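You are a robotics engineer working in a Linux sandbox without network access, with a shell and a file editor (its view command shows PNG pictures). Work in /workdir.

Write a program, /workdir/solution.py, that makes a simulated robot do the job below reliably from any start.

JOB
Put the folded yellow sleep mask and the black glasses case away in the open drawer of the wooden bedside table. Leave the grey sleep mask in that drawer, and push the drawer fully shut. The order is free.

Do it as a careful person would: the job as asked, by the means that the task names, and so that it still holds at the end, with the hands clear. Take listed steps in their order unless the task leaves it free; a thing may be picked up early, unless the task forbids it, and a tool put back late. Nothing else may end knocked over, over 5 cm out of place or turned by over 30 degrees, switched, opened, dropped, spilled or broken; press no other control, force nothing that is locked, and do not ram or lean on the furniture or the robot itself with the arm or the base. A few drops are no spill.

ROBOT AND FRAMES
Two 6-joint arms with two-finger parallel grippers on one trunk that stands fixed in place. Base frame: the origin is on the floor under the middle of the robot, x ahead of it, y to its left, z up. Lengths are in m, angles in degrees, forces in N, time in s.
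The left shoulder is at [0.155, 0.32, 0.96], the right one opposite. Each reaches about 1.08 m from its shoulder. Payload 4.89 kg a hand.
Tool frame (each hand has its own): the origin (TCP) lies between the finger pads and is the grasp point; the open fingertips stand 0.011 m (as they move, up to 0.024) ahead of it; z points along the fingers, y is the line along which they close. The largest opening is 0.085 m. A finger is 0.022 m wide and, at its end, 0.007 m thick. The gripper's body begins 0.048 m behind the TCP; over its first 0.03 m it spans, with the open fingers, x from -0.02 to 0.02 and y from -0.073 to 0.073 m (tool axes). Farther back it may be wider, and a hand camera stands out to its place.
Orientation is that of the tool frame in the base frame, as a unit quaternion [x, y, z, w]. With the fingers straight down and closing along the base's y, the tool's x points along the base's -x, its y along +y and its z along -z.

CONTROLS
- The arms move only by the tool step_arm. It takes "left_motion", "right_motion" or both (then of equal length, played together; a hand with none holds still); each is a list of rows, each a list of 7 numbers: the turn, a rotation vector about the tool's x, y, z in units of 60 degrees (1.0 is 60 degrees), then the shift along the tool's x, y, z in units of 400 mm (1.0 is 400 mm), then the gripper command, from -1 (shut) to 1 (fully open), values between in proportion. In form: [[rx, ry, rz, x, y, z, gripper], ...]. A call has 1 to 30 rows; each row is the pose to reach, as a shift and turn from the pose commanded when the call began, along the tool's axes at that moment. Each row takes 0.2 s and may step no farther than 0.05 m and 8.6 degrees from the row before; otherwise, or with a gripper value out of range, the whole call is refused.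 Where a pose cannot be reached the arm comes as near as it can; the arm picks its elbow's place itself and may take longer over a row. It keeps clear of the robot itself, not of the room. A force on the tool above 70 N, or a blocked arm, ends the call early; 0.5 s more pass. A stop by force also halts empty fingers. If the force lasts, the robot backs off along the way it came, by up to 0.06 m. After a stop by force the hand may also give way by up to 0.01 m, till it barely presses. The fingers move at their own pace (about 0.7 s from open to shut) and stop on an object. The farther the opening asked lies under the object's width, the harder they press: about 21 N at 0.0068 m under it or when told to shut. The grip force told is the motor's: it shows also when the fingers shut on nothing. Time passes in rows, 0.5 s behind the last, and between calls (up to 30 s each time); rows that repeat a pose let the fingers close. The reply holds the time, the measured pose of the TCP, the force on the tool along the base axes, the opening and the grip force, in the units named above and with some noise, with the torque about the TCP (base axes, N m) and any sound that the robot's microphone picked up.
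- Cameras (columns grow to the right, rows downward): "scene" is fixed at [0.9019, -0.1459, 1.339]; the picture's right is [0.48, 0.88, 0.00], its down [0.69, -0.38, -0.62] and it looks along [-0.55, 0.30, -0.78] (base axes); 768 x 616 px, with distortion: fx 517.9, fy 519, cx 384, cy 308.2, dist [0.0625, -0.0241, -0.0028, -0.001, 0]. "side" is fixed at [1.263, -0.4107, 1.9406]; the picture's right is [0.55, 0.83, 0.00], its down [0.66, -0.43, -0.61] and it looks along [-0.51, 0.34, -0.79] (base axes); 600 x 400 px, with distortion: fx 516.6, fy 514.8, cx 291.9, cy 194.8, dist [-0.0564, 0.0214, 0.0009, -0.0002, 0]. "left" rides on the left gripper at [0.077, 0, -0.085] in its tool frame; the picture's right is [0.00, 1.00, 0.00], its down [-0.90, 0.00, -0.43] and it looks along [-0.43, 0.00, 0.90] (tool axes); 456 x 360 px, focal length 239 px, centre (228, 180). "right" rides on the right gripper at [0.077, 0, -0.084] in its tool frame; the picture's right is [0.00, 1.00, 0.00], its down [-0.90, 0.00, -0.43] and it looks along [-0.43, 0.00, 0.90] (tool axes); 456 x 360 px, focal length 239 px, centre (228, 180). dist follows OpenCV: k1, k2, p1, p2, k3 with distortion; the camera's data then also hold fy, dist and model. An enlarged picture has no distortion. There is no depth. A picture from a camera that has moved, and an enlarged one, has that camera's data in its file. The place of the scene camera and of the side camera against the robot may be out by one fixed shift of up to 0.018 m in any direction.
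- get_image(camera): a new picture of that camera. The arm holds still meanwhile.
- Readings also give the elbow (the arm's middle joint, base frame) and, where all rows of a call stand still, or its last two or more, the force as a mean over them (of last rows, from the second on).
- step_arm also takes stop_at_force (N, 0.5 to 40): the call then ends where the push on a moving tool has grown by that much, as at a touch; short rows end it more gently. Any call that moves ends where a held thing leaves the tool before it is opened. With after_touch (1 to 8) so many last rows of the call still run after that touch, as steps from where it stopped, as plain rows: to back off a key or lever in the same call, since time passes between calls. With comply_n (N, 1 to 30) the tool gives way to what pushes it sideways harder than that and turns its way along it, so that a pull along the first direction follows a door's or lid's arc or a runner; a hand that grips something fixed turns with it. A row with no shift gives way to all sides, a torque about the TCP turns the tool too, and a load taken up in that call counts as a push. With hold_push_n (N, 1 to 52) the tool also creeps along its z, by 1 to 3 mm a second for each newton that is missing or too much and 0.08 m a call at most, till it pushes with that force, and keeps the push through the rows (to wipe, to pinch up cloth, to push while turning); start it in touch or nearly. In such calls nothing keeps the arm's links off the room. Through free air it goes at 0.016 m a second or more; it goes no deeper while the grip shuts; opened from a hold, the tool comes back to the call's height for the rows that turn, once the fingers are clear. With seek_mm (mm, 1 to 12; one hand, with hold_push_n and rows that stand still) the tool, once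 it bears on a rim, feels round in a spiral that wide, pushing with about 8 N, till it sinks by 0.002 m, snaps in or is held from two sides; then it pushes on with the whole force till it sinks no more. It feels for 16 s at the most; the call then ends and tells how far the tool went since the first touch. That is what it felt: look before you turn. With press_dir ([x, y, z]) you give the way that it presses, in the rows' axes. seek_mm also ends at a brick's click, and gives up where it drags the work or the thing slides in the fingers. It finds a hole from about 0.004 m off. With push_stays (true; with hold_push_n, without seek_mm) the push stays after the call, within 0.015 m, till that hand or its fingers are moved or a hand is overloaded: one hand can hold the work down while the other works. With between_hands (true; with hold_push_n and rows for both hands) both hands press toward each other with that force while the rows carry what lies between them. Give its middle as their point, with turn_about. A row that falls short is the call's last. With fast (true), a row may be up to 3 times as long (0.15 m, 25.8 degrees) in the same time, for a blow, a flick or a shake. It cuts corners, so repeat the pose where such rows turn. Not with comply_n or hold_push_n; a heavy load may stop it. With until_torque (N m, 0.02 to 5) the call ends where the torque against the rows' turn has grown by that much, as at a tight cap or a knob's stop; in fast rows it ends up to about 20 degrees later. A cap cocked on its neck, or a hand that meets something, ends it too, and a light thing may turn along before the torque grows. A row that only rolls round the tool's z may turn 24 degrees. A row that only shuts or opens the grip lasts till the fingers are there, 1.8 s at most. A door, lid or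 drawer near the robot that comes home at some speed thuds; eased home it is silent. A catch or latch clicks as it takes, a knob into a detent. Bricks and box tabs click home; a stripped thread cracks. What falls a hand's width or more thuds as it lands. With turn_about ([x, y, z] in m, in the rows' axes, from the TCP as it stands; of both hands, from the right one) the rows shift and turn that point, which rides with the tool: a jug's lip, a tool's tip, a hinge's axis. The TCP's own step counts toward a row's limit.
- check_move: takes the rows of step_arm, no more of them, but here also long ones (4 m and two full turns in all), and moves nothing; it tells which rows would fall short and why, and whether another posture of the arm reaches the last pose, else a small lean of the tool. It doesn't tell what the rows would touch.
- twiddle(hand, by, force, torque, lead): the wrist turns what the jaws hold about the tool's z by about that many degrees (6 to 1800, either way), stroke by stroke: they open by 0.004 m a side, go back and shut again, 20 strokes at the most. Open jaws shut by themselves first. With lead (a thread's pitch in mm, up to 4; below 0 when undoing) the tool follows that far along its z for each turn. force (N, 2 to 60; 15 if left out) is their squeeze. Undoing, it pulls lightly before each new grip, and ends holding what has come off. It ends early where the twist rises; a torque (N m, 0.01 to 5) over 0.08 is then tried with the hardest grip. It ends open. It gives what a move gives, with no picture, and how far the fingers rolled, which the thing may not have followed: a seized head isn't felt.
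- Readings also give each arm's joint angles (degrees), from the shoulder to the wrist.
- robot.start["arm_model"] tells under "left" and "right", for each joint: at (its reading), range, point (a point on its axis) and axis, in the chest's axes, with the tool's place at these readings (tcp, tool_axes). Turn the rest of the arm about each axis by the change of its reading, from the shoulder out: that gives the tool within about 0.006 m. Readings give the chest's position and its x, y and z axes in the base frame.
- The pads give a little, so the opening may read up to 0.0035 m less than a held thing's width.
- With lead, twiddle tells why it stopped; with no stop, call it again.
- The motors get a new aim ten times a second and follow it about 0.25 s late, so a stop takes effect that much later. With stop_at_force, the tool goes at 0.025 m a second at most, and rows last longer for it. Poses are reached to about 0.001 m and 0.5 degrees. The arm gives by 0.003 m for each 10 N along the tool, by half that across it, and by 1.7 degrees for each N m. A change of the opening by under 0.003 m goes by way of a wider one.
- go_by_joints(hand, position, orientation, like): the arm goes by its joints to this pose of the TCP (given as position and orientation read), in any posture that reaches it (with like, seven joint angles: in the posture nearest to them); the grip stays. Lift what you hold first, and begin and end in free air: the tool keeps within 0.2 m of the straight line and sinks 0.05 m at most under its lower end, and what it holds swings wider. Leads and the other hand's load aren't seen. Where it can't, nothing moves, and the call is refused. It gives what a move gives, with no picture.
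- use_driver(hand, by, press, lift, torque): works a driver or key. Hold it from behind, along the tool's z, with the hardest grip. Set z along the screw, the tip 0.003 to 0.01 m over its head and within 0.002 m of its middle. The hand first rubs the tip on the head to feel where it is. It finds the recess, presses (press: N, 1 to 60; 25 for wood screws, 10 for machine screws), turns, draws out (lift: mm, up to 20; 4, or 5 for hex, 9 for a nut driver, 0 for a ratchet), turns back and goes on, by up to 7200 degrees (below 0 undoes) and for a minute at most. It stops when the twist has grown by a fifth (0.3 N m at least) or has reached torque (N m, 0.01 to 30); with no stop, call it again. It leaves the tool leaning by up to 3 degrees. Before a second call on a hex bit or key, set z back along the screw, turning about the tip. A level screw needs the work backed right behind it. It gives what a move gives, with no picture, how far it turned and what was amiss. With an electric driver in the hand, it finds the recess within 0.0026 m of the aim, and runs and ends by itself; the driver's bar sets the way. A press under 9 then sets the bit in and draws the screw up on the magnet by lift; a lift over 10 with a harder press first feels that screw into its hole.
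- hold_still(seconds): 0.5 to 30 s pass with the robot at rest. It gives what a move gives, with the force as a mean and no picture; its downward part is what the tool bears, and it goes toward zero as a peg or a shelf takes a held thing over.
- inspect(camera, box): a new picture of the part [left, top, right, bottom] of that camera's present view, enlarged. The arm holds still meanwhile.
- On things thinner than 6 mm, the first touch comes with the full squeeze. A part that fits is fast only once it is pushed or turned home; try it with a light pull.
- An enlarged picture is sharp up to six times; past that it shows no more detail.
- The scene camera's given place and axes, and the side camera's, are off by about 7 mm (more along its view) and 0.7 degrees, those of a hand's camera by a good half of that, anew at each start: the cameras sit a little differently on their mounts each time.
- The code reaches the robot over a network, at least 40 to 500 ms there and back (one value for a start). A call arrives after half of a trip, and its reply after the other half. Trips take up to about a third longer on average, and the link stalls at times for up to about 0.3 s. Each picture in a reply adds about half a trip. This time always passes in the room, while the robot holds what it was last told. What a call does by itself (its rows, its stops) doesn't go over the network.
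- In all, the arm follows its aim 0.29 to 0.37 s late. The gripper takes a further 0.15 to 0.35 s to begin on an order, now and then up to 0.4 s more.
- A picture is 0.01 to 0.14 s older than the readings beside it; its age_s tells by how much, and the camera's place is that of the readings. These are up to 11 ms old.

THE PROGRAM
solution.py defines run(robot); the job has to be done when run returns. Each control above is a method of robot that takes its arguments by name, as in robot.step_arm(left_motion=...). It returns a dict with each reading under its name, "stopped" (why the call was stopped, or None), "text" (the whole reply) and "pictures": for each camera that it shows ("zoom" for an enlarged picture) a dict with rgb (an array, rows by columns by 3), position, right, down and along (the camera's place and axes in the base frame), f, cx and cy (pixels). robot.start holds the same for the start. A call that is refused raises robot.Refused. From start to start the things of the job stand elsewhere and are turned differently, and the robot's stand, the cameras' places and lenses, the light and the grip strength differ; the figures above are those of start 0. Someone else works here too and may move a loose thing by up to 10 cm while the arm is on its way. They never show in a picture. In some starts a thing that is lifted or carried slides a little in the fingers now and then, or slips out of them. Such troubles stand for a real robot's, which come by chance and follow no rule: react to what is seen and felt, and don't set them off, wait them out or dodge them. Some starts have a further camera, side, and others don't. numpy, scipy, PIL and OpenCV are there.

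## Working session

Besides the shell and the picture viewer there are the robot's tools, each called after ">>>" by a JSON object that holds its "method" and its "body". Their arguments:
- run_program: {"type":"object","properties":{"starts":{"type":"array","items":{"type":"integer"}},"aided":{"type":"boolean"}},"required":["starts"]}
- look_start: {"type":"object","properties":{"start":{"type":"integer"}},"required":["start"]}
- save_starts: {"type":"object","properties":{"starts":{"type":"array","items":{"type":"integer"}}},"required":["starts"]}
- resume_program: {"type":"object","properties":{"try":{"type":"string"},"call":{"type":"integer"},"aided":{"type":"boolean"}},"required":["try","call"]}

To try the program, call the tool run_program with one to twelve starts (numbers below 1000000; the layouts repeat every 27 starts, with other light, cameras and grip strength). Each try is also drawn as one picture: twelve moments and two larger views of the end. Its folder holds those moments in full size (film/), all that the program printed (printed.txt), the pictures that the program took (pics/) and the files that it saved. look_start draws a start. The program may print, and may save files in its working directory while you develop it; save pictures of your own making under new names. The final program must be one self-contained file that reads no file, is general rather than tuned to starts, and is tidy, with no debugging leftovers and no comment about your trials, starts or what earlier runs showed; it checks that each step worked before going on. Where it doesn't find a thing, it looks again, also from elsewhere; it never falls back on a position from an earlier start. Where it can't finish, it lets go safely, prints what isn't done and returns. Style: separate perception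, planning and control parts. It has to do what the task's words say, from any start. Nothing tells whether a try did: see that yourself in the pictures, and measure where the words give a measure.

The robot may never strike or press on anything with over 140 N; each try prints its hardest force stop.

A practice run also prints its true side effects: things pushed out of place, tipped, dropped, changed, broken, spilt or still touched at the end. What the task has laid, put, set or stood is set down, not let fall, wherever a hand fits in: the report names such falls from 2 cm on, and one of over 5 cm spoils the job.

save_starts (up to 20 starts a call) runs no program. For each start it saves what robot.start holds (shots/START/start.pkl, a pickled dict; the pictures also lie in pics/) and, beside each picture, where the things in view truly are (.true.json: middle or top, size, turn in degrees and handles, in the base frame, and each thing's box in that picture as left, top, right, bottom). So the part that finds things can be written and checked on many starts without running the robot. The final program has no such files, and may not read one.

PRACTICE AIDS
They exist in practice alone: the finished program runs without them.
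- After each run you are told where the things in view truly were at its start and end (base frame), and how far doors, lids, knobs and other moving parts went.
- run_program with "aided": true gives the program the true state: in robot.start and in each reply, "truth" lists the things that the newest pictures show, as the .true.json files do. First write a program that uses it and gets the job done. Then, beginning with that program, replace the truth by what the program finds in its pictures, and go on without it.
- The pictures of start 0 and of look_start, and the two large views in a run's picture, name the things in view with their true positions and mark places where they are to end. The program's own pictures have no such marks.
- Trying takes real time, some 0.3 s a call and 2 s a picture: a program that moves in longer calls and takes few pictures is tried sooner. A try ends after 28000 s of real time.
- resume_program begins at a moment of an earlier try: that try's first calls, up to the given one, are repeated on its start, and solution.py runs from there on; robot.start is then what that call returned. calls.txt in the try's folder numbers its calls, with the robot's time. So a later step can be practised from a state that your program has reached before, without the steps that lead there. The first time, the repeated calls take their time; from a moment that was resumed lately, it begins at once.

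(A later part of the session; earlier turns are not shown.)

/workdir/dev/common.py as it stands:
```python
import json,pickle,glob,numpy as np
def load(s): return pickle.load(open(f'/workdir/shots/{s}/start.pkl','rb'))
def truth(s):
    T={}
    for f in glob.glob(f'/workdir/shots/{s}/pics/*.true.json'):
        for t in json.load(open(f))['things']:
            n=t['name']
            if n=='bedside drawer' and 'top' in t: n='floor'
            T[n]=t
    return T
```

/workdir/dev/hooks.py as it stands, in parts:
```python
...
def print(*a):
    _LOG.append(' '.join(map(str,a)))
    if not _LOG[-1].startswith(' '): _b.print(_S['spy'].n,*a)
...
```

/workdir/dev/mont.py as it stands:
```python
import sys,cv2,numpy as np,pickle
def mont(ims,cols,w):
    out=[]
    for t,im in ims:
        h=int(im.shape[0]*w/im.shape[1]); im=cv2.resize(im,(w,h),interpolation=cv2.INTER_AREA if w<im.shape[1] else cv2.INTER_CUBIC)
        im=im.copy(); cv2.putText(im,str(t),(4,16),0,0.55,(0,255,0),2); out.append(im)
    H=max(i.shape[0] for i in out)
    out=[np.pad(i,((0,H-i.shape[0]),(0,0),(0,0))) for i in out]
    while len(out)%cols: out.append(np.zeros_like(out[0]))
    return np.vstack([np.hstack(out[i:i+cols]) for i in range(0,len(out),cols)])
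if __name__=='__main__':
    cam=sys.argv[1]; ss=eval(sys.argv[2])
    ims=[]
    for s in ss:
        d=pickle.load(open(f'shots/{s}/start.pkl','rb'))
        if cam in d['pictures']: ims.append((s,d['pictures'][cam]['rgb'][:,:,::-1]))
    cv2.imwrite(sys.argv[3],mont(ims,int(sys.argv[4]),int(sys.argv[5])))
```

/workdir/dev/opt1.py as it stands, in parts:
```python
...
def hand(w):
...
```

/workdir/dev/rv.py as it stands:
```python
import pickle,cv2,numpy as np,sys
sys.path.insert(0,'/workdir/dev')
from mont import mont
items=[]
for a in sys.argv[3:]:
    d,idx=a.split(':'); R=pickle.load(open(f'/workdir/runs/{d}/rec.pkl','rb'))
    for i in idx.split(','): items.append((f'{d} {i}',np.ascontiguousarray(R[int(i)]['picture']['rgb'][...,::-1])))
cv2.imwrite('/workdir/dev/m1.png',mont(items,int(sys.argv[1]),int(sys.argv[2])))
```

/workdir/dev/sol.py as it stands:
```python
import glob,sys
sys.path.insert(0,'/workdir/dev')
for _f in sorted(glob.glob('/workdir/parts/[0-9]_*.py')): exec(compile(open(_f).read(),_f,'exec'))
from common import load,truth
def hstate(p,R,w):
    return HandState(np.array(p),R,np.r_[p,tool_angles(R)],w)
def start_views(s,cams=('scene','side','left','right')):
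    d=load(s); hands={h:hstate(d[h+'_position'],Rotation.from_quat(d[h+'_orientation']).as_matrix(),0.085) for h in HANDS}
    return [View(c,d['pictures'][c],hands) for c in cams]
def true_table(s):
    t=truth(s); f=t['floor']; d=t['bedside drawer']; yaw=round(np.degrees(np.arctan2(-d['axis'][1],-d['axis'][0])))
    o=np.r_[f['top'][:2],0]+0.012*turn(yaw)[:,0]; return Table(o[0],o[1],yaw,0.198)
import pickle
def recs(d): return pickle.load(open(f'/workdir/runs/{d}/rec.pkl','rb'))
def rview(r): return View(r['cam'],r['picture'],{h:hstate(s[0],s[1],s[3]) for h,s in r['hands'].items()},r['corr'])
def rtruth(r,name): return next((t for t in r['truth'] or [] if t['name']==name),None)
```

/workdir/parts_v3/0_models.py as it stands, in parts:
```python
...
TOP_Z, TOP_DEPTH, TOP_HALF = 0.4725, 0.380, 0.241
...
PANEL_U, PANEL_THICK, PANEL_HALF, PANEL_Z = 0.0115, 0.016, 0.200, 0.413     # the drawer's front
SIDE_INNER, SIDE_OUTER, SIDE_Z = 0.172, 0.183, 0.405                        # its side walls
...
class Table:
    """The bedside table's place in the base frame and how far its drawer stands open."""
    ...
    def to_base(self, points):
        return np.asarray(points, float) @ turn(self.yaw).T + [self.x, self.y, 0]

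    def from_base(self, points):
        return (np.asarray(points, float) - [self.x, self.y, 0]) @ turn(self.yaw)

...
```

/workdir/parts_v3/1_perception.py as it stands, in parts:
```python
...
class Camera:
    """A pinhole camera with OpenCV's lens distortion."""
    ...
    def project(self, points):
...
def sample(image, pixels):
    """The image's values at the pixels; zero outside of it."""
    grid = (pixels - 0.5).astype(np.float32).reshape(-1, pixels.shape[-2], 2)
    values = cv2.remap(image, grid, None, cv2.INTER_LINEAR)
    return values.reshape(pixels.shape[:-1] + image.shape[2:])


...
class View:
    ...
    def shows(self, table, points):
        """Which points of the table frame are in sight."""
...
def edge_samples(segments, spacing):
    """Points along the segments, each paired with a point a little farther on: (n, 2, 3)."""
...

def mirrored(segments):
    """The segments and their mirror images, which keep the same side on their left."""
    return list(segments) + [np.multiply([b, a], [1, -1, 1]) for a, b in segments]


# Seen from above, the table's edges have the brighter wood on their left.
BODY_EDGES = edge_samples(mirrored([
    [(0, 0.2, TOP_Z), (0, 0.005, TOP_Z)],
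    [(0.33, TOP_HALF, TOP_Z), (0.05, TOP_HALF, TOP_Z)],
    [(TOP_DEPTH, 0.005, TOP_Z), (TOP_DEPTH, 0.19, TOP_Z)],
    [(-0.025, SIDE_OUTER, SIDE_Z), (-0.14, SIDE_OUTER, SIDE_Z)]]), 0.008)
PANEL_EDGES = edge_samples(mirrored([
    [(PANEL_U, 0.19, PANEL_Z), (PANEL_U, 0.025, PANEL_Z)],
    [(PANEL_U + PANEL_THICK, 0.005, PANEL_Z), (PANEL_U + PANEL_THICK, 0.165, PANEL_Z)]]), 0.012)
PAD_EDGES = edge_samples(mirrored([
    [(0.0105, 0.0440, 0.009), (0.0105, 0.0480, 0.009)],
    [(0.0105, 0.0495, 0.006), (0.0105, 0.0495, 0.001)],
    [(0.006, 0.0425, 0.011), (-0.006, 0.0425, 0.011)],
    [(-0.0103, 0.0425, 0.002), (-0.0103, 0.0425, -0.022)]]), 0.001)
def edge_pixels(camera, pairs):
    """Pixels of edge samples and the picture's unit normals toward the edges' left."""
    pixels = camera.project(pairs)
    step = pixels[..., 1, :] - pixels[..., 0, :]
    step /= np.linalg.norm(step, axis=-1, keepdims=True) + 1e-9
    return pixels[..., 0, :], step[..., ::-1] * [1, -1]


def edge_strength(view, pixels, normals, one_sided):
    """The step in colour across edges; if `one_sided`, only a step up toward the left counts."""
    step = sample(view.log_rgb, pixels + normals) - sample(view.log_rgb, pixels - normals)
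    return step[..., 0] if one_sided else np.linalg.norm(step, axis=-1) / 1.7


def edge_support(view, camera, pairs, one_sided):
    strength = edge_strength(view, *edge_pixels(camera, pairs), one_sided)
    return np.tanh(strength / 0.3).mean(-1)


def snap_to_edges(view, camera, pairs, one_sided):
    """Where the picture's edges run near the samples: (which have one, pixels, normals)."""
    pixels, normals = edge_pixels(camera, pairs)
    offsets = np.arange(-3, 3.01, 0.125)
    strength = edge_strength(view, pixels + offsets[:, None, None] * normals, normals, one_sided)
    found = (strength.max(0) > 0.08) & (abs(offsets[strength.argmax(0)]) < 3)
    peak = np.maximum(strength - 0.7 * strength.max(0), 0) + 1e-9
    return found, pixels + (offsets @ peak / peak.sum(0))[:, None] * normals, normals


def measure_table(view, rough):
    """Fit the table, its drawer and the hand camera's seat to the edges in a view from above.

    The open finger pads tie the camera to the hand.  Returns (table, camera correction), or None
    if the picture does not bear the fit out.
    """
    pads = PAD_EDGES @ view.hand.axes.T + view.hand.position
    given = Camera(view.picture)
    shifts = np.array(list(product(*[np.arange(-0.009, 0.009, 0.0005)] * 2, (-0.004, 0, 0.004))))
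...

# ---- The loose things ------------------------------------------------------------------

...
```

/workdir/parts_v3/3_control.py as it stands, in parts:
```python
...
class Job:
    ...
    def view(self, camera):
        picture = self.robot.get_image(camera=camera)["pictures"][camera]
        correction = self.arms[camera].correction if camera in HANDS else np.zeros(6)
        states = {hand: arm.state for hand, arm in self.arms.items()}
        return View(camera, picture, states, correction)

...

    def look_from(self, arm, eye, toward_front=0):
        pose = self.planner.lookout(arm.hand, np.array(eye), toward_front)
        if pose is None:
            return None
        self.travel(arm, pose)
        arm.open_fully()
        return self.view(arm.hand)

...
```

View /workdir/dev/m1.png

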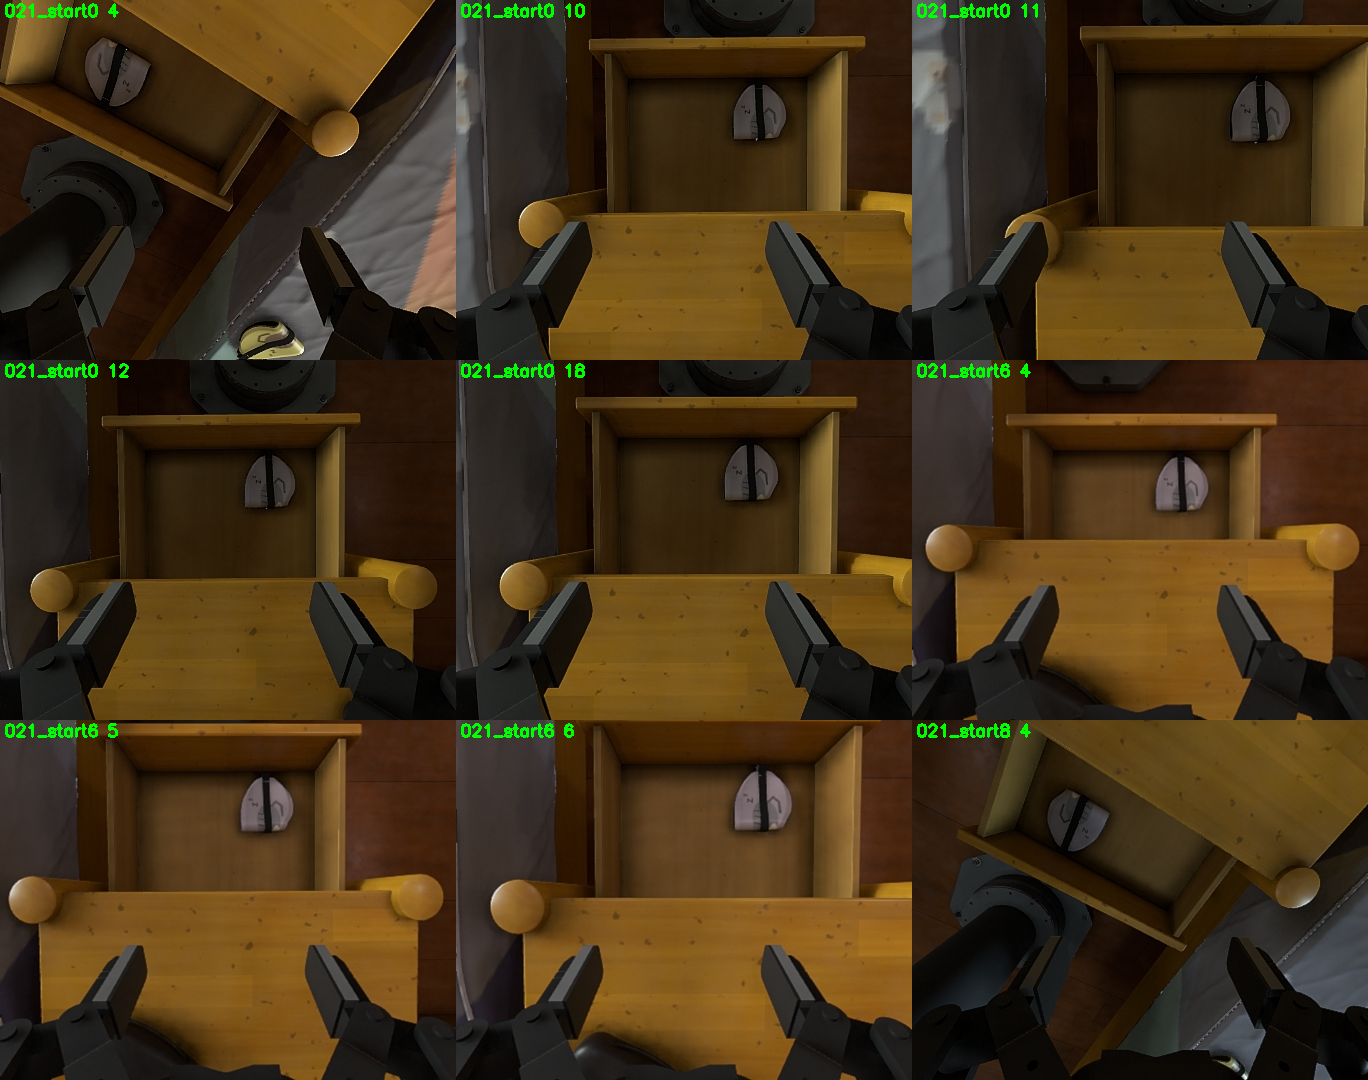

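```bash
cd /workdir; python3 - <<'EOF'
import re
p='parts/1_perception.py'; s=open(p).read()
a=s.index("def mirrored(segments):"); b=s.index("PAD_EDGES = ")
s=s[:a]+'''def mirrored(segments):
    """The segments and their mirror images, which keep the same side on their left."""
    return list(segments) + [np.multiply([b, a], [1, -1, 1]) for a, b in segments]


# Seen from above, the table's edges have the brighter wood on their left.
CROSS_EDGES = edge_samples(mirrored([
    [(0, 0.2, TOP_Z), (0, 0.005, TOP_Z)],
    [(TOP_DEPTH, 0.005, TOP_Z), (TOP_DEPTH, 0.19, TOP_Z)]]), 0.008)
SIDE_EDGES = edge_samples(mirrored([
    [(0.33, TOP_HALF, TOP_Z), (0.05, TOP_HALF, TOP_Z)],
    [(-0.025, SIDE_OUTER, SIDE_Z), (-0.16, SIDE_OUTER, SIDE_Z)]]), 0.008)
PANEL_EDGES = edge_samples(mirrored([
    [(PANEL_U, 0.19, PANEL_Z), (PANEL_U, 0.025, PANEL_Z)],
    [(PANEL_U + PANEL_THICK, 0.005, PANEL_Z), (PANEL_U + PANEL_THICK, 0.165, PANEL_Z)]]), 0.012)
'''+s[b:]
a=s.index("def edge_support("); b=s.index("def snap_to_edges(")
s=s[:a]+'''def best_shift(view, camera, table, pairs, shifts):
    """(support, shift) for the shift in the table frame that best lays the samples on edges."""
    pixels, normals = edge_pixels(camera, table.to_base(pairs + shifts[:, None, None]))
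    support = np.tanh(edge_strength(view, pixels, normals, True) / 0.3) * sample(view.free, pixels)
    return support.sum(-1).max(), shifts[support.sum(-1).argmax()]


'''+s[b:]
a=s.index("def measure_table("); b=s.index("# ---- The loose things")
s=s[:a]+'''def camera_seat(view):
    """The shift of a hand's camera at which the open finger pads appear where they are."""
    camera, pads = Camera(view.picture), PAD_EDGES @ view.hand.axes.T + view.hand.position
    shifts = np.array(list(product(*[np.arange(-0.009, 0.009, 0.0005)] * 2, (-0.004, 0, 0.004))))
    pixels, normals = edge_pixels(camera, pads - (shifts @ camera.axes.T)[:, None, None])
    return shifts[np.tanh(edge_strength(view, pixels, normals, False) / 0.3).sum(-1).argmax()]


def align_table(view, camera, rough):
    """Turn and shift the rough table until its edges lie on those of the picture."""
    inward, leftward = (np.outer(np.arange(-reach, reach, 0.001), way)
                        for reach, way in ((0.07, [1, 0, 0]), (0.13, [0, 1, 0])))
    options = []
    for yaw in rough.yaw + np.arange(-8, 8.1, 0.5):
        table = Table(rough.x, rough.y, yaw, 0)
        _, ahead = best_shift(view, camera, table, CROSS_EDGES, inward)
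        on_sides, aside = best_shift(view, camera, table, SIDE_EDGES + ahead, leftward)
        across, ahead = best_shift(view, camera, table, CROSS_EDGES + aside, inward)
        options.append((on_sides + across, *table.to_base(ahead + aside)[:2], yaw))
    _, x, y, yaw = max(options)
    outward = np.outer(np.arange(0.03, 0.28, 0.001), [-1, 0, 0])
    return Table(x, y, yaw, -best_shift(view, camera, Table(x, y, yaw, 0), PANEL_EDGES, outward)[1][0])


def measure_table(view, rough):
    """Fit the table, its drawer and the hand camera's seat to the edges in a view from above.

    The open finger pads tie the camera to the hand.  Returns (table, camera correction), or None
    if the picture does not bear out the top's front, the drawer's front and both sides.
    """
    def model(values):
        table = Table(*values[:4])
        edges = np.vstack([CROSS_EDGES, SIDE_EDGES, PANEL_EDGES - [table.slide, 0, 0]])
        return table, Camera(view.picture, values[4:]), edges

    def misses(values):
        table, camera, edges = model(values)
        pixels = camera.project(np.vstack([table.to_base(edges[:, 0]), pads[:, 0]]))
        return ((pixels - targets) * normals).sum(1)

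    def residuals(values):
        softened = np.arcsinh(misses(values)[used] / 0.3) * 0.3
        return np.r_[softened / 2, values[4:] / np.repeat([0.004, 0.005], 3)]

    pads = PAD_EDGES @ view.hand.axes.T + view.hand.position
    correction = np.r_[camera_seat(view), 0, 0, 0]
    table = align_table(view, Camera(view.picture, correction), rough)
    values = np.r_[table.x, table.y, table.yaw, table.slide, correction]
    for _ in range(3):
        table, camera, edges = model(values)
        in_sight = view.shows(table, edges[:, 0])
        found, targets, normals = map(np.concatenate, zip(
            snap_to_edges(view, camera, table.to_base(edges), True),
            snap_to_edges(view, camera, pads, False)))
        used = found & np.r_[in_sight, np.ones(len(pads), bool)]
        values = least_squares(residuals, values, x_scale="jac").x
    agrees = (used & (abs(misses(values)) < 1.2))[:len(edges)]
    parts = np.cumsum([len(CROSS_EDGES), len(SIDE_EDGES) // 2, len(SIDE_EDGES) // 2])
    for agreeing, seen in zip(np.split(agrees, parts), np.split(in_sight, parts)):
        if agreeing.sum() < max(8, 0.4 * seen.sum()):
            return None
    return Table(*values[:4]), values[4:]


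'''+s[b:]
open(p,'w').write(s)
EOF
cat > dev/t_mt.py <<'EOF'
from sol import *
import time,os
rng=np.random.default_rng(0)
src=open('/workdir/parts/1_perception.py').read().replace("    for agreeing, seen in zip(","    global DBG; DBG=' '.join('%d/%d'%(a.sum(),b.sum()) for a,b in zip(np.split(agrees, parts), np.split(in_sight, parts)))\n    for agreeing, seen in zip(")
exec(src)
for d in sorted(x for pat in sys.argv[1:] for x in glob.glob('/workdir/runs/'+pat)):
    if not os.path.exists(d+'/rec.pkl'): continue
    d=os.path.basename(d); s=int(d.split('start')[1]); T=true_table(s%27)
    for i,r in enumerate(recs(d)):
        if r['caller']!='look_from': continue
        v=rview(r); out=[]; t0=time.time()
        tr=rtruth(r,'bedside drawer')
        for k in range(4):
            e=[0,0,0] if k==0 else rng.choice([-1,1],3)*rng.uniform(.5,1,3)*[0.05,0.11,6]
            p=T.to_base([e[0],e[1],0]); f=measure_table(v,Table(p[0],p[1],T.yaw+e[2],0.2))
            if f is None: out.append('None '+DBG); continue
            t=f[0]; er=T.from_base([t.x,t.y,0])*1e3
            ef=(t.from_base(tr['top'])[:2]+[t.slide-0.186,0])*1e3 if tr and 'top' in tr else [np.nan]*2
            out.append('%5.1f %5.1f %4.1f'%(er[0],er[1],t.yaw-T.yaw)+(' front %5.1f %s'%(ef[0],DBG) if k==0 else ''))
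        print(d,i,r['cam'][0],' | '.join(out),'%.1fs'%((time.time()-t0)/4),flush=True)
EOF
cd dev; python3 t_mt.py '02[01]_*' '019_*'
```

```text
< truncated: earlier output is in /tmp/bash_jobs.1000/3b4c64d1b84a/stdout >
0 l   0.6  -1.0  0.1 front  -2.2 40/48 17/17 17/17 54/54 |   0.6  -1.0  0.1 |   0.6  -1.0  0.1 |   0.6  -1.0  0.1 1.6s
021_start0 41 l  -1.4  -0.5  0.1 front  -0.1 37/48 17/20 18/19 54/54 |  -1.4  -0.5  0.1 |  -1.4  -0.5  0.1 |  -1.4  -0.5  0.1 1.7s
021_start1 4 r   1.9   0.0 -0.3 front  -0.4 40/41 15/17 17/25 53/54 |   1.9   0.0 -0.3 |   1.9   0.0 -0.3 |   1.9   0.0 -0.3 1.8s
021_start1 5 r   1.9  -0.2 -0.3 front  -0.1 41/42 16/17 17/26 54/54 |   1.9  -0.2 -0.3 |   1.9  -0.2 -0.3 |   1.9  -0.2 -0.3 1.7s
021_start1 10 l  -1.9  -1.6 -0.3 front   1.6 39/48 15/20 17/20 54/54 |  -1.9  -1.6 -0.3 |  -1.9  -1.6 -0.3 |  -1.9  -1.6 -0.3 2.0s
021_start1 17 l   0.8  -0.6 -0.3 front  -2.4 40/48 17/17 17/17 54/54 |   0.8  -0.6 -0.3 |   0.8  -0.6 -0.3 |   0.8  -0.6 -0.3 2.4s
021_start1 28 l  -2.3  -1.5 -0.2 front   1.5 38/48 17/20 17/21 54/54 |  -2.3  -1.5 -0.2 |  -2.3  -1.5 -0.2 |  -2.3  -1.5 -0.2 2.2s
021_start21 4 r None 41/48 0/24 26/26 52/54 | None 41/48 0/24 26/26 52/54 | None 41/48 0/24 26/26 52/54 | None 41/48 0/24 26/26 52/54 2.4s
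021_start21 5 r   1.3   0.7  0.1 front  -0.9 42/48 17/25 25/25 26/26 |   1.3   0.7  0.1 |   1.3   0.7  0.1 |   1.3   0.7  0.1 2.4s
021_start21 23 r None 34/40 0/18 18/18 54/54 | None 34/40 0/18 18/18 54/54 | None 34/40 0/18 18/18 54/54 | None 34/40 0/18 18/18 54/54 2.3s
021_start21 34 r None 33/39 0/18 18/18 53/54 | None 33/39 0/18 18/18 53/54 | None 33/39 0/18 18/18 53/54 | None 33/39 0/18 18/18 53/54 2.4s
021_start3 4 r   1.6   1.0 -0.3 front   0.3 38/38 14/14 30/30 54/54 |   1.6   1.0 -0.3 |   1.6   1.0 -0.3 |   1.6   1.0 -0.3 2.2s
021_start3 5 r   1.5   0.9 -0.2 front   1.1 38/38 15/15 30/30 54/54 |   1.5   0.9 -0.2 |   1.5   0.9 -0.2 |   1.5   0.9 -0.2 1.8s
021_start3 10 l  -0.8  -0.7  0.2 front   0.7 36/44 17/19 17/19 54/54 |  -0.8  -0.7  0.2 |  -0.8  -0.7  0.2 |  -0.8  -0.7  0.2 1.4s
021_start3 17 l   0.2  -0.6  0.2 front   1.0 28/40 17/18 17/19 54/54 |   0.2  -0.6  0.2 |   0.2  -0.7  0.2 |   0.2  -0.6  0.2 1.3s
021_start3 28 l  -0.8  -0.9  0.2 front   0.7 39/48 17/18 17/20 53/54 |  -0.8  -0.9  0.2 |  -0.8  -0.9  0.2 |  -0.8  -0.9  0.2 1.0s
021_start6 4 l  -0.1  -2.0 -0.0 front   0.2 43/48 17/26 17/25 54/54 |  -0.1  -2.0 -0.0 |  -0.1  -2.0 -0.0 |  -0.1  -2.0 -0.0 1.1s
021_start6 5 l   0.7  -1.6  0.0 front  -3.3 42/48 17/28 17/28 26/54 |   0.7  -1.6  0.0 |   0.7  -1.6  0.0 |   0.7  -1.6  0.0 1.0s
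021_start6 6 l None 40/46 17/17 17/23 18/54 | None 40/46 17/17 17/23 18/54 | None 40/46 17/17 17/23 18/54 | None 40/46 17/17 17/23 18/54 0.9s
021_start6 7 l   0.6  -1.5  0.1 front  -2.0 45/48 17/25 28/29 54/54 |   0.6  -1.5  0.1 |   0.6  -1.5  0.1 |   0.6  -1.5  0.1 1.1s
021_start6 12 r  -0.7  -0.6  0.1 front  -3.1 41/48 17/19 17/19 54/54 |  -0.7  -0.6  0.1 |  -0.7  -0.6  0.1 |  -0.7  -0.6  0.1 1.3s
021_start6 26 r  -0.4  -0.5  0.2 front  -3.3 34/40 17/20 19/19 54/54 |  -0.4  -0.5  0.2 |  -0.4  -0.5  0.2 |  -0.4  -0.5  0.2 1.4s
021_start6 37 r  -0.1  -0.3  0.0 front  -3.4 38/44 17/19 17/19 54/54 |  -0.1  -0.3  0.0 |  -0.1  -0.3  0.0 |  -0.1  -0.3  0.0 1.4s
021_start7 4 r None 34/36 1/13 24/31 44/54 | None 34/36 1/13 24/31 44/54 | None 34/36 1/13 24/31 44/54 | None 34/36 1/13 24/31 44/54 1.5s
021_start7 5 r None 36/38 4/15 32/32 42/54 | None 35/38 4/15 32/32 42/54 | None 36/38 4/15 32/32 42/54 | None 36/38 4/15 32/32 42/54 1.4s
021_start7 10 l None 40/48 7/19 17/19 51/54 | None 40/48 7/19 17/19 51/54 | None 41/48 7/19 17/19 51/54 | None 40/48 7/19 17/19 51/54 1.4s
021_start7 17 l None 35/48 7/21 17/19 51/54 | None 35/48 7/21 17/19 51/54 | None 35/48 7/21 17/19 51/54 | None 35/48 7/21 17/19 51/54 1.5s
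021_start7 28 l None 35/48 8/21 17/19 51/54 | None 35/48 8/21 17/19 51/54 | None 35/48 8/21 17/19 51/54 | None 35/48 8/21 17/19 51/54 1.8s
021_start8 4 r None 39/40 0/17 17/26 53/54 | None 39/40 0/17 17/26 53/54 | None 39/40 0/17 17/26 53/54 | None 39/40 0/17 17/26 53/54 2.4s
021_start8 5 r None 40/41 0/17 17/26 53/54 | None 40/41 0/17 17/26 53/54 | None 40/41 0/17 17/26 53/54 | None 40/41 0/17 17/26 53/54 1.5s
Still running in the background as job /tmp/bash_jobs.1000/3b4c64d1b84a (pid 3990).
```

```bash
cd /workdir; kill -- -$(cat /tmp/bash_jobs.1000/3b4c64d1b84a/pid); head -24 /tmp/bash_jobs.1000/3b4c64d1b84a/stdout | cut -c1-150; python3 dev/rv.py 3 600 021_start21:4,23 021_start7:4,10 021_start8:4,10
```

```text
019_start2 8 l None 44/48 6/27 17/27 54/54 | None 44/48 7/27 17/27 54/54 | None 44/48 6/27 17/27 54/54 | None 44/48 6/27 17/27 54/54 2.6s
019_start2 14 l None 45/48 1/29 27/27 54/54 | None 45/48 1/29 27/27 54/54 | None 45/48 1/29 27/27 54/54 | None 45/48 1/29 27/27 54/54 3.1s
019_start2 45 l None 42/48 9/29 17/27 53/54 | None 42/48 9/29 17/27 53/54 | None 42/48 9/29 17/27 53/54 | None 42/48 9/29 17/27 53/54 2.2s
019_start4 8 l   0.7   0.0  0.7 front  -0.6 42/48 17/28 24/25 53/54 |   0.7   0.0  0.7 |   0.7   0.0  0.7 |   0.7   0.0  0.7 2.7s
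019_start4 14 l   0.7   0.4  0.7 front  -0.6 41/48 17/27 27/27 54/54 |   0.7   0.4  0.7 |   0.7   0.4  0.7 |   0.7   0.4  0.7 2.0s
019_start4 19 r   0.6  -0.5 -0.1 front   1.2 39/42 17/17 20/25 54/54 |   0.6  -0.5 -0.1 |   0.6  -0.5 -0.1 |   0.6  -0.5 -0.1 2.2s
019_start4 25 r   0.4  -0.7 -0.1 front   1.2 38/41 17/17 17/25 54/54 |   0.4  -0.7 -0.1 |   0.4  -0.7 -0.1 |   0.4  -0.7 -0.1 1.7s
019_start4 26 l   1.1   0.3  0.6 front  -0.9 41/48 17/27 26/26 54/54 |   1.1   0.3  0.6 |   1.1   0.3  0.6 |   1.1   0.3  0.6 1.8s
019_start5 8 l   2.9   0.2  0.0 front  -3.6 43/48 17/27 22/25 54/54 |   2.9   0.2  0.0 |   2.9   0.2  0.0 |   2.9   0.2  0.0 2.2s
019_start5 14 l   2.4  -0.5  0.0 front  -2.5 44/48 17/26 21/26 54/54 |   2.4  -0.5  0.0 |   2.4  -0.5  0.0 |   2.4  -0.5  0.0 2.6s
019_start5 24 l   2.6  -0.2  0.0 front  -3.3 44/48 17/27 20/26 54/54 |   2.6  -0.2  0.0 |   2.6  -0.2  0.0 |   2.6  -0.2  0.0 5.4s
019_start6 8 r   1.5  -1.2  0.0 front  -1.6 33/39 17/25 17/17 49/49 |   1.5  -1.2  0.0 |   1.5  -1.2  0.0 |   1.5  -1.2  0.0 2.6s
019_start6 16 r   0.2  -0.1 -0.0 front   1.8 43/48 17/17 17/17 54/54 |   0.2  -0.1 -0.0 |   0.2  -0.1 -0.0 |   0.2  -0.1 -0.0 2.2s
019_start6 26 r   0.3   0.1  0.0 front   1.5 43/48 17/17 17/17 54/54 |   0.3   0.1  0.0 |   0.3   0.1  0.0 |   0.3   0.1  0.0 1.8s
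019_start6 27 l   0.6  -1.3  0.1 front  -0.4 42/48 17/28 20/28 54/54 |   0.6  -1.3  0.1 |   0.6  -1.3  0.1 |   0.6  -1.3  0.1 1.9s
020_start12 4 r None 41/46 10/18 7/18 45/45 | None 41/46 10/18 7/18 45/45 |   0.8  -0.2 -0.1 | None 41/46 10/18 7/18 45/45 1.7s
020_start12 5 r   0.6   1.5  0.0 front   0.1 41/46 11/19 11/18 39/39 |   0.6   1.5  0.0 |   0.6   1.5  0.0 |   0.6   1.5  0.0 2.3s
020_start12 10 l  -3.6  -0.6 -0.3 front   2.2 39/48 17/19 17/20 54/54 |  -3.6  -0.6 -0.3 |  -3.6  -0.6 -0.3 |  -3.5  -0.6 -0.3 2.1s
020_start12 17 l  -2.8  -0.5 -0.3 front   1.8 39/48 17/20 17/20 54/54 |  -2.8  -0.5 -0.3 |  -2.8  -0.5 -0.3 |  -2.8  -0.5 -0.3 2.4s
020_start12 28 l  -3.4  -0.4 -0.3 front   1.9 33/40 17/20 17/20 53/54 |  -3.4  -0.4 -0.3 |  -3.4  -0.4 -0.3 |  -3.4  -0.4 -0.3 1.9s
020_start2 4 r   3.9  -1.8 -0.1 front  -4.0 40/40 11/17 25/26 54/54 |   3.9  -1.8 -0.1 |   3.9  -1.8 -0.1 |   3.9  -1.8 -0.1 2.3s
020_start2 5 r   4.0  -1.5 -0.1 front  -4.6 41/41 10/17 26/26 54/54 |   4.0  -1.5 -0.1 |   4.0  -1.5 -0.0 |   4.0  -1.5 -0.1 2.0s
020_start2 10 l None 34/48 7/21 17/20 52/54 | None 35/48 7/21 17/20 52/54 | None 35/48 7/21 17/19 52/54 | None 34/48 7/21 17/20 52/54 2.7s
020_start2 19 l None 0/0 0/0 0/0 0/0 | None 0/0 0/0 0/0 2/26 | None 0/0 0/0 0/0 0/0 | None 0/0 0/0 0/0 31/53 2.1s
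```

View /workdir/dev/m1.png

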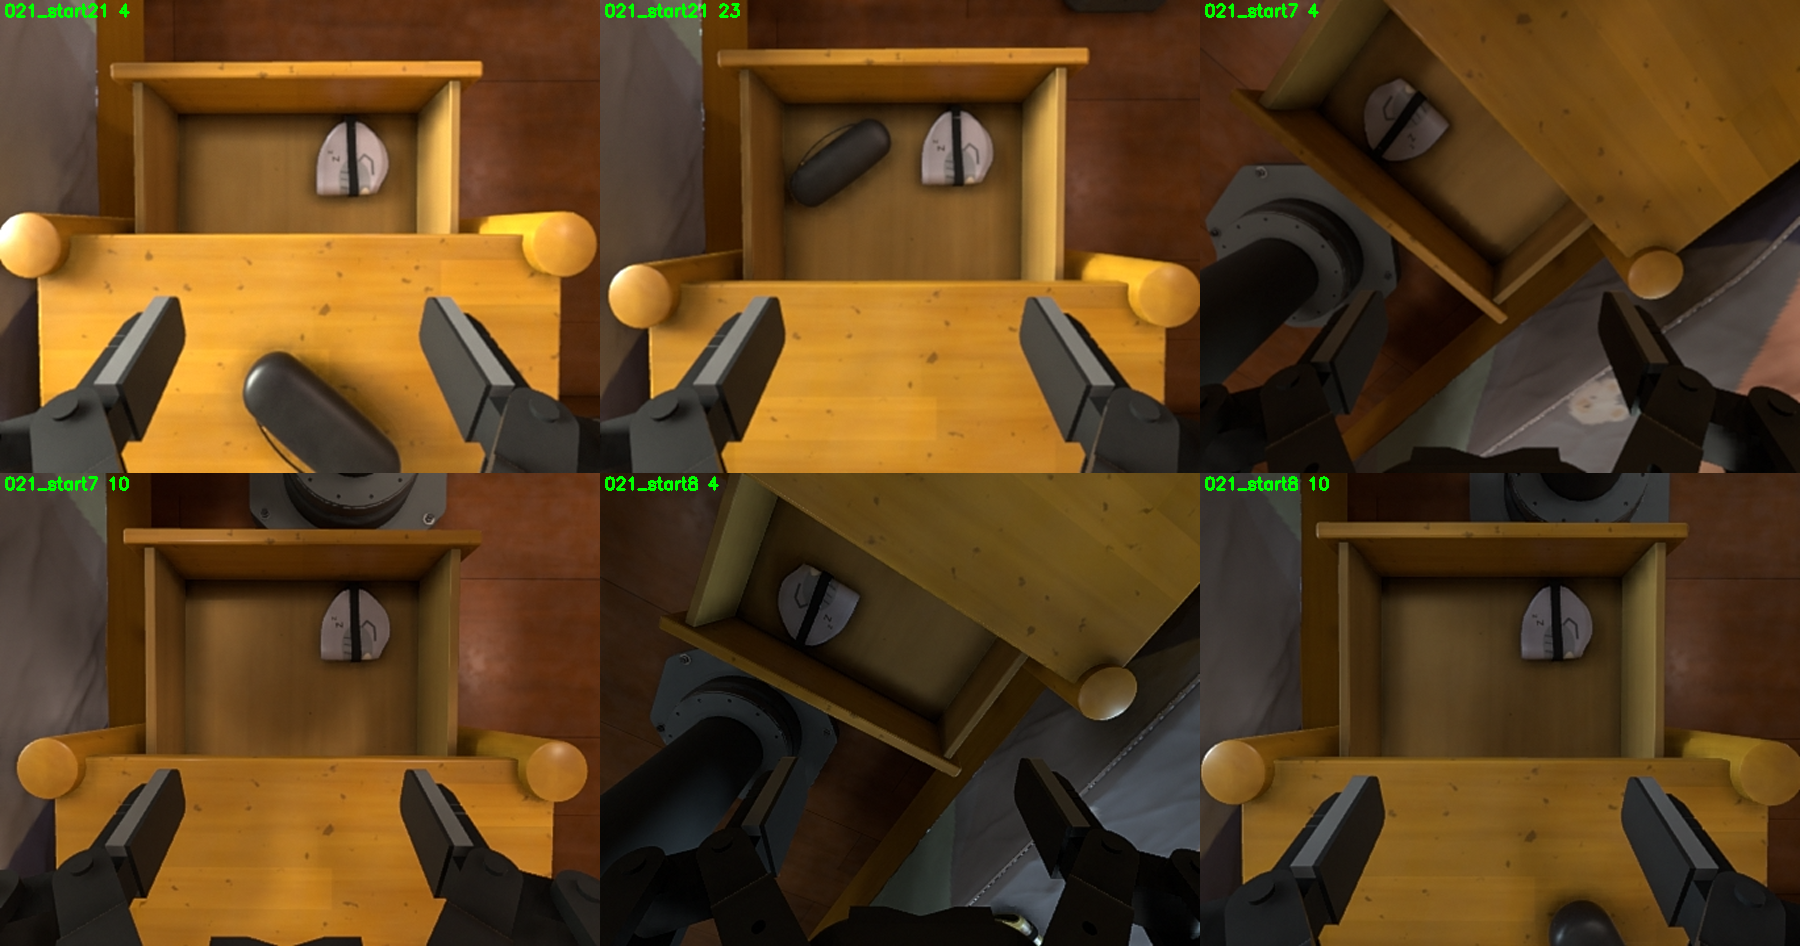

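```bash
cd /workdir/dev; cat > t_mt2.py <<'EOF'
from sol import *
src=open('/workdir/parts/1_perception.py').read().replace("if agreeing.sum() < max(8, 0.4 * seen.sum()):","if False:")
exec(src)
np.set_printoptions(linewidth=220,precision=2,suppress=True)
for d,i in (('021_start21',4),('021_start8',4),('021_start7',10),('021_start3',10)):
    r=recs(d)[i]; v=rview(r); T=true_table(int(d.split('start')[1]))
    t,c=measure_table(v,T); cam=Camera(v.picture,c); print(d,c*1e3,r['hands'][r['cam']][3],v.picture['f'])
    n=len(SIDE_EDGES)//2
    for nm,E in (('Ltop',SIDE_EDGES[:35]),('Lwall',SIDE_EDGES[35:n]),('Rtop',SIDE_EDGES[n:n+35]),('Rwall',SIDE_EDGES[n+35:])):
        E=E[v.shows(t,E[:,0])]
        if not len(E): continue
        px,nr=edge_pixels(cam,t.to_base(E)); off=np.arange(-8,8.1,1)
        P=px+off[:,None,None]*nr
        st=(sample(v.log_rgb,P+nr)-sample(v.log_rgb,P-nr)).mean(1)
        print(nm,len(E),'\n R',st[:,0],'\n G',st[:,1])
EOF
python3 t_mt2.py
```

```text
021_start21 [-0.95  1.83  2.82 -0.42 -1.18 -0.17] 0.085 239.2
Ltop 7 
 R [0.4  0.18 0.04 0.01 0.   0.   0.   0.   0.   0.   0.   0.   0.   0.   0.   0.   0.  ] 
 G [0.49 0.19 0.03 0.   0.   0.   0.   0.   0.   0.   0.   0.   0.   0.   0.   0.   0.01]
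Lwall 17 
 R [-0.01  0.    0.11  0.3   0.39  0.25  0.08  0.01  0.02  0.1   0.14  0.06 -0.03 -0.04 -0.02 -0.02 -0.04] 
 G [-0.02 -0.    0.15  0.42  0.52  0.31  0.09 -0.    0.04  0.16  0.23  0.11 -0.04 -0.06 -0.03 -0.03 -0.05]
Rtop 9 
 R [-0.05 -0.06 -0.07 -0.07 -0.05 -0.    0.22  0.73  1.04  0.75  0.28  0.03 -0.02 -0.    0.    0.    0.  ] 
 G [-0.06 -0.07 -0.08 -0.08 -0.06 -0.06  0.13  0.74  1.16  0.83  0.25 -0.05 -0.07 -0.02  0.    0.    0.  ]
Rwall 17 
 R [-0.01 -0.01 -0.01 -0.    0.    0.01  0.06  0.22  0.32  0.2   0.04  0.01  0.02 -0.   -0.08 -0.14 -0.13] 
 G [-0.   -0.01 -0.01 -0.    0.01  0.02  0.11  0.35  0.48  0.28  0.05  0.01  0.03 -0.01 -0.12 -0.22 -0.21]
021_start8 [-2.14  2.56  0.35  0.21  0.38  1.05] 0.085 239.2
Lwall 17 
 R [-0.01 -0.02 -0.02 -0.02 -0.02 -0.01 -0.01 -0.01 -0.01 -0.01 -0.02 -0.    0.06  0.13  0.1   0.03  0.  ] 
 G [-0.01 -0.02 -0.02 -0.02 -0.02 -0.01 -0.01 -0.01 -0.02 -0.01 -0.01  0.02  0.12  0.2   0.14  0.04  0.01]
Rtop 9 
 R [ 0.19  0.3   0.04 -0.07 -0.04 -0.02 -0.03 -0.05  0.06  0.57  1.11  0.82  0.2  -0.01 -0.01  0.01  0.  ] 
 G [ 0.17  0.26  0.02 -0.08 -0.04 -0.01 -0.03 -0.07 -0.01  0.54  1.17  0.86  0.16 -0.05 -0.02  0.    0.  ]
Rwall 17 
 R [-0.01 -0.01 -0.    0.   -0.01 -0.03  0.02  0.26  0.4   0.2   0.02  0.01 -0.02 -0.16 -0.29 -0.23 -0.09] 
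 G [-0.02 -0.01  0.    0.01 -0.01 -0.03  0.06  0.38  0.55  0.27  0.02 -0.   -0.04 -0.22 -0.38 -0.31 -0.12]
021_start7 [ 2.46 -2.82 -2.85 -0.06  0.21 -0.4 ] 0.085 239.2
Ltop 2 
 R [-0.01 -0.01 -0.01 -0.01  0.13  0.44  0.55  0.3   0.06 -0.01  0.01  0.02  0.02  0.01 -0.   -0.01 -0.  ] 
 G [-0.01 -0.01 -0.01 -0.02  0.16  0.59  0.72  0.36  0.05 -0.02  0.    0.02  0.01  0.01 -0.   -0.01 -0.  ]
Lwall 17 
 R [-0.02 -0.01 -0.01 -0.01 -0.02 -0.02 -0.01  0.    0.02  0.03  0.01 -0.   -0.    0.   -0.   -0.04 -0.08] 
 G [-0.02 -0.01 -0.01 -0.01 -0.02 -0.02 -0.    0.03  0.07  0.07  0.03  0.01  0.01  0.03  0.04  0.   -0.06]
Rtop 2 
 R [-0.12 -0.13 -0.13 -0.1  -0.05 -0.02 -0.02  0.02  0.28  0.73  0.86  0.49  0.13  0.01 -0.01 -0.    0.  ] 
 G [-0.12 -0.13 -0.12 -0.09 -0.05 -0.02 -0.05 -0.07  0.13  0.64  0.86  0.47  0.08 -0.02 -0.02 -0.01 -0.  ]
Rwall 17 
 R [-0.01 -0.01 -0.   -0.01 -0.02 -0.02  0.05  0.3   0.48  0.31  0.06  0.    0.01 -0.01 -0.09 -0.21 -0.24] 
 G [-0.01 -0.01  0.   -0.   -0.02 -0.04  0.07  0.41  0.63  0.37  0.05 -0.01  0.01 -0.01 -0.11 -0.27 -0.31]
021_start3 [-1.63  2.54  2.48 -0.54  1.25  2.33] 0.085 239.2
Ltop 2 
 R [-0.02 -0.02 -0.   -0.    0.19  0.68  0.63  0.15 -0.   -0.    0.    0.   -0.   -0.    0.    0.01  0.01] 
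 G [-0.02 -0.02 -0.01 -0.07  0.16  0.9   0.84  0.16 -0.02 -0.01 -0.   -0.01 -0.01 -0.    0.01  0.01  0.01]
Lwall 17 
 R [-0.02 -0.01 -0.01 -0.01 -0.01 -0.02 -0.01  0.11  0.2   0.12  0.01 -0.01  0.01  0.09  0.15  0.09 -0.  ] 
 G [-0.02 -0.02 -0.02 -0.02 -0.01 -0.02  0.    0.17  0.29  0.16  0.02 -0.01  0.02  0.14  0.23  0.14  0.01]
Rtop 2 
 R [-0.12 -0.1  -0.12 -0.13 -0.11 -0.06 -0.02 -0.02  0.21  0.86  1.08  0.53  0.07 -0.01 -0.01 -0.02 -0.01] 
 G [-0.11 -0.1  -0.12 -0.13 -0.1  -0.06 -0.03 -0.09  0.07  0.79  1.11  0.5   0.01 -0.03 -0.01 -0.01 -0.01]
Rwall 17 
 R [-0.   -0.    0.    0.   -0.01 -0.03 -0.    0.26  0.5   0.28  0.01  0.    0.02 -0.   -0.12 -0.21 -0.2 ] 
 G [-0.    0.    0.01  0.01 -0.   -0.04  0.02  0.39  0.69  0.36 -0.01 -0.01  0.03 -0.01 -0.17 -0.3  -0.28]
```

```bash
cd /workdir/dev; cat > t_mt3.py <<'EOF'
from sol import *
np.set_printoptions(linewidth=220,precision=2,suppress=True)
zs=np.arange(-0.016,0.0161,0.002); print(zs*1e3)
for d,i in (('021_start21',4),('021_start21',23),('021_start8',4),('021_start8',10),('021_start8',19),('021_start7',4),('021_start7',10),('021_start3',10),('020_start2',10),('020_start12',4),('021_start0',4),('021_start6',4)):
    r=recs(d)[i]; view=rview(r)
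    camera, pads = Camera(view.picture), PAD_EDGES @ view.hand.axes.T + view.hand.position
    out=[];arg=[]
    for z in zs:
        shifts = np.array(list(product(*[np.arange(-0.011, 0.011, 0.0005)] * 2, (z,))))
        pixels, normals = edge_pixels(camera, pads - (shifts @ camera.axes.T)[:, None, None])
        s=np.tanh(edge_strength(view, pixels, normals, False) / 0.3).mean(-1); out.append(s.max()); arg.append(shifts[s.argmax()]*1e3)
    print(d,i,r['cam'],np.array(out),arg[np.argmax(out)])
EOF
python3 t_mt3.py
```

```text
[-16. -14. -12. -10.  -8.  -6.  -4.  -2.   0.   2.   4.   6.   8.  10.  12.  14.  16.]
021_start21 4 right [0.45 0.44 0.44 0.45 0.47 0.47 0.47 0.49 0.51 0.55 0.58 0.68 0.85 0.8  0.63 0.59 0.55] [-1.  -0.5  8. ]
021_start21 23 right [0.45 0.43 0.44 0.44 0.45 0.48 0.47 0.52 0.58 0.58 0.6  0.68 0.87 0.82 0.64 0.6  0.56] [-1.  -0.5  8. ]
021_start8 4 right [0.55 0.55 0.56 0.56 0.68 0.68 0.56 0.55 0.6  0.59 0.54 0.52 0.56 0.55 0.53 0.48 0.44] [-4.5  0.5 -6. ]
021_start8 10 left [0.44 0.44 0.43 0.44 0.46 0.47 0.49 0.56 0.59 0.59 0.61 0.71 0.9  0.81 0.65 0.61 0.57] [-1.5 -3.5  8. ]
021_start8 19 left [0.44 0.43 0.44 0.43 0.45 0.47 0.49 0.53 0.58 0.6  0.6  0.67 0.88 0.85 0.66 0.62 0.58] [-2. -3.  8.]
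021_start7 4 right [0.51 0.55 0.55 0.55 0.56 0.67 0.68 0.62 0.53 0.54 0.53 0.55 0.55 0.54 0.6  0.58 0.57] [ 3. -1. -4.]
021_start7 10 left [0.5  0.55 0.61 0.65 0.65 0.72 0.92 0.92 0.78 0.65 0.63 0.6  0.56 0.53 0.57 0.57 0.58] [ 2.5 -3.  -2. ]
021_start3 10 left [0.45 0.47 0.47 0.49 0.53 0.58 0.6  0.63 0.74 0.92 0.86 0.68 0.63 0.59 0.56 0.56 0.56] [-1.5  3.   2. ]
020_start2 10 left [0.42 0.42 0.45 0.46 0.47 0.48 0.55 0.57 0.58 0.6  0.69 0.89 0.87 0.67 0.62 0.57 0.54] [ 3. -1.  6.]
020_start12 4 right [0.58 0.59 0.58 0.58 0.63 0.76 0.9  0.75 0.64 0.61 0.59 0.56 0.52 0.51 0.55 0.54 0.52] [-1.  0. -4.]
021_start0 4 right [0.53 0.52 0.52 0.58 0.59 0.62 0.68 0.89 0.89 0.66 0.62 0.59 0.57 0.54 0.53 0.56 0.59] [ 5.5 -3.  -2. ]
021_start6 4 left [0.54 0.56 0.58 0.66 0.84 0.84 0.67 0.57 0.53 0.51 0.5  0.49 0.5  0.5  0.5  0.45 0.44] [ 0.5 -2.5 -8. ]
```

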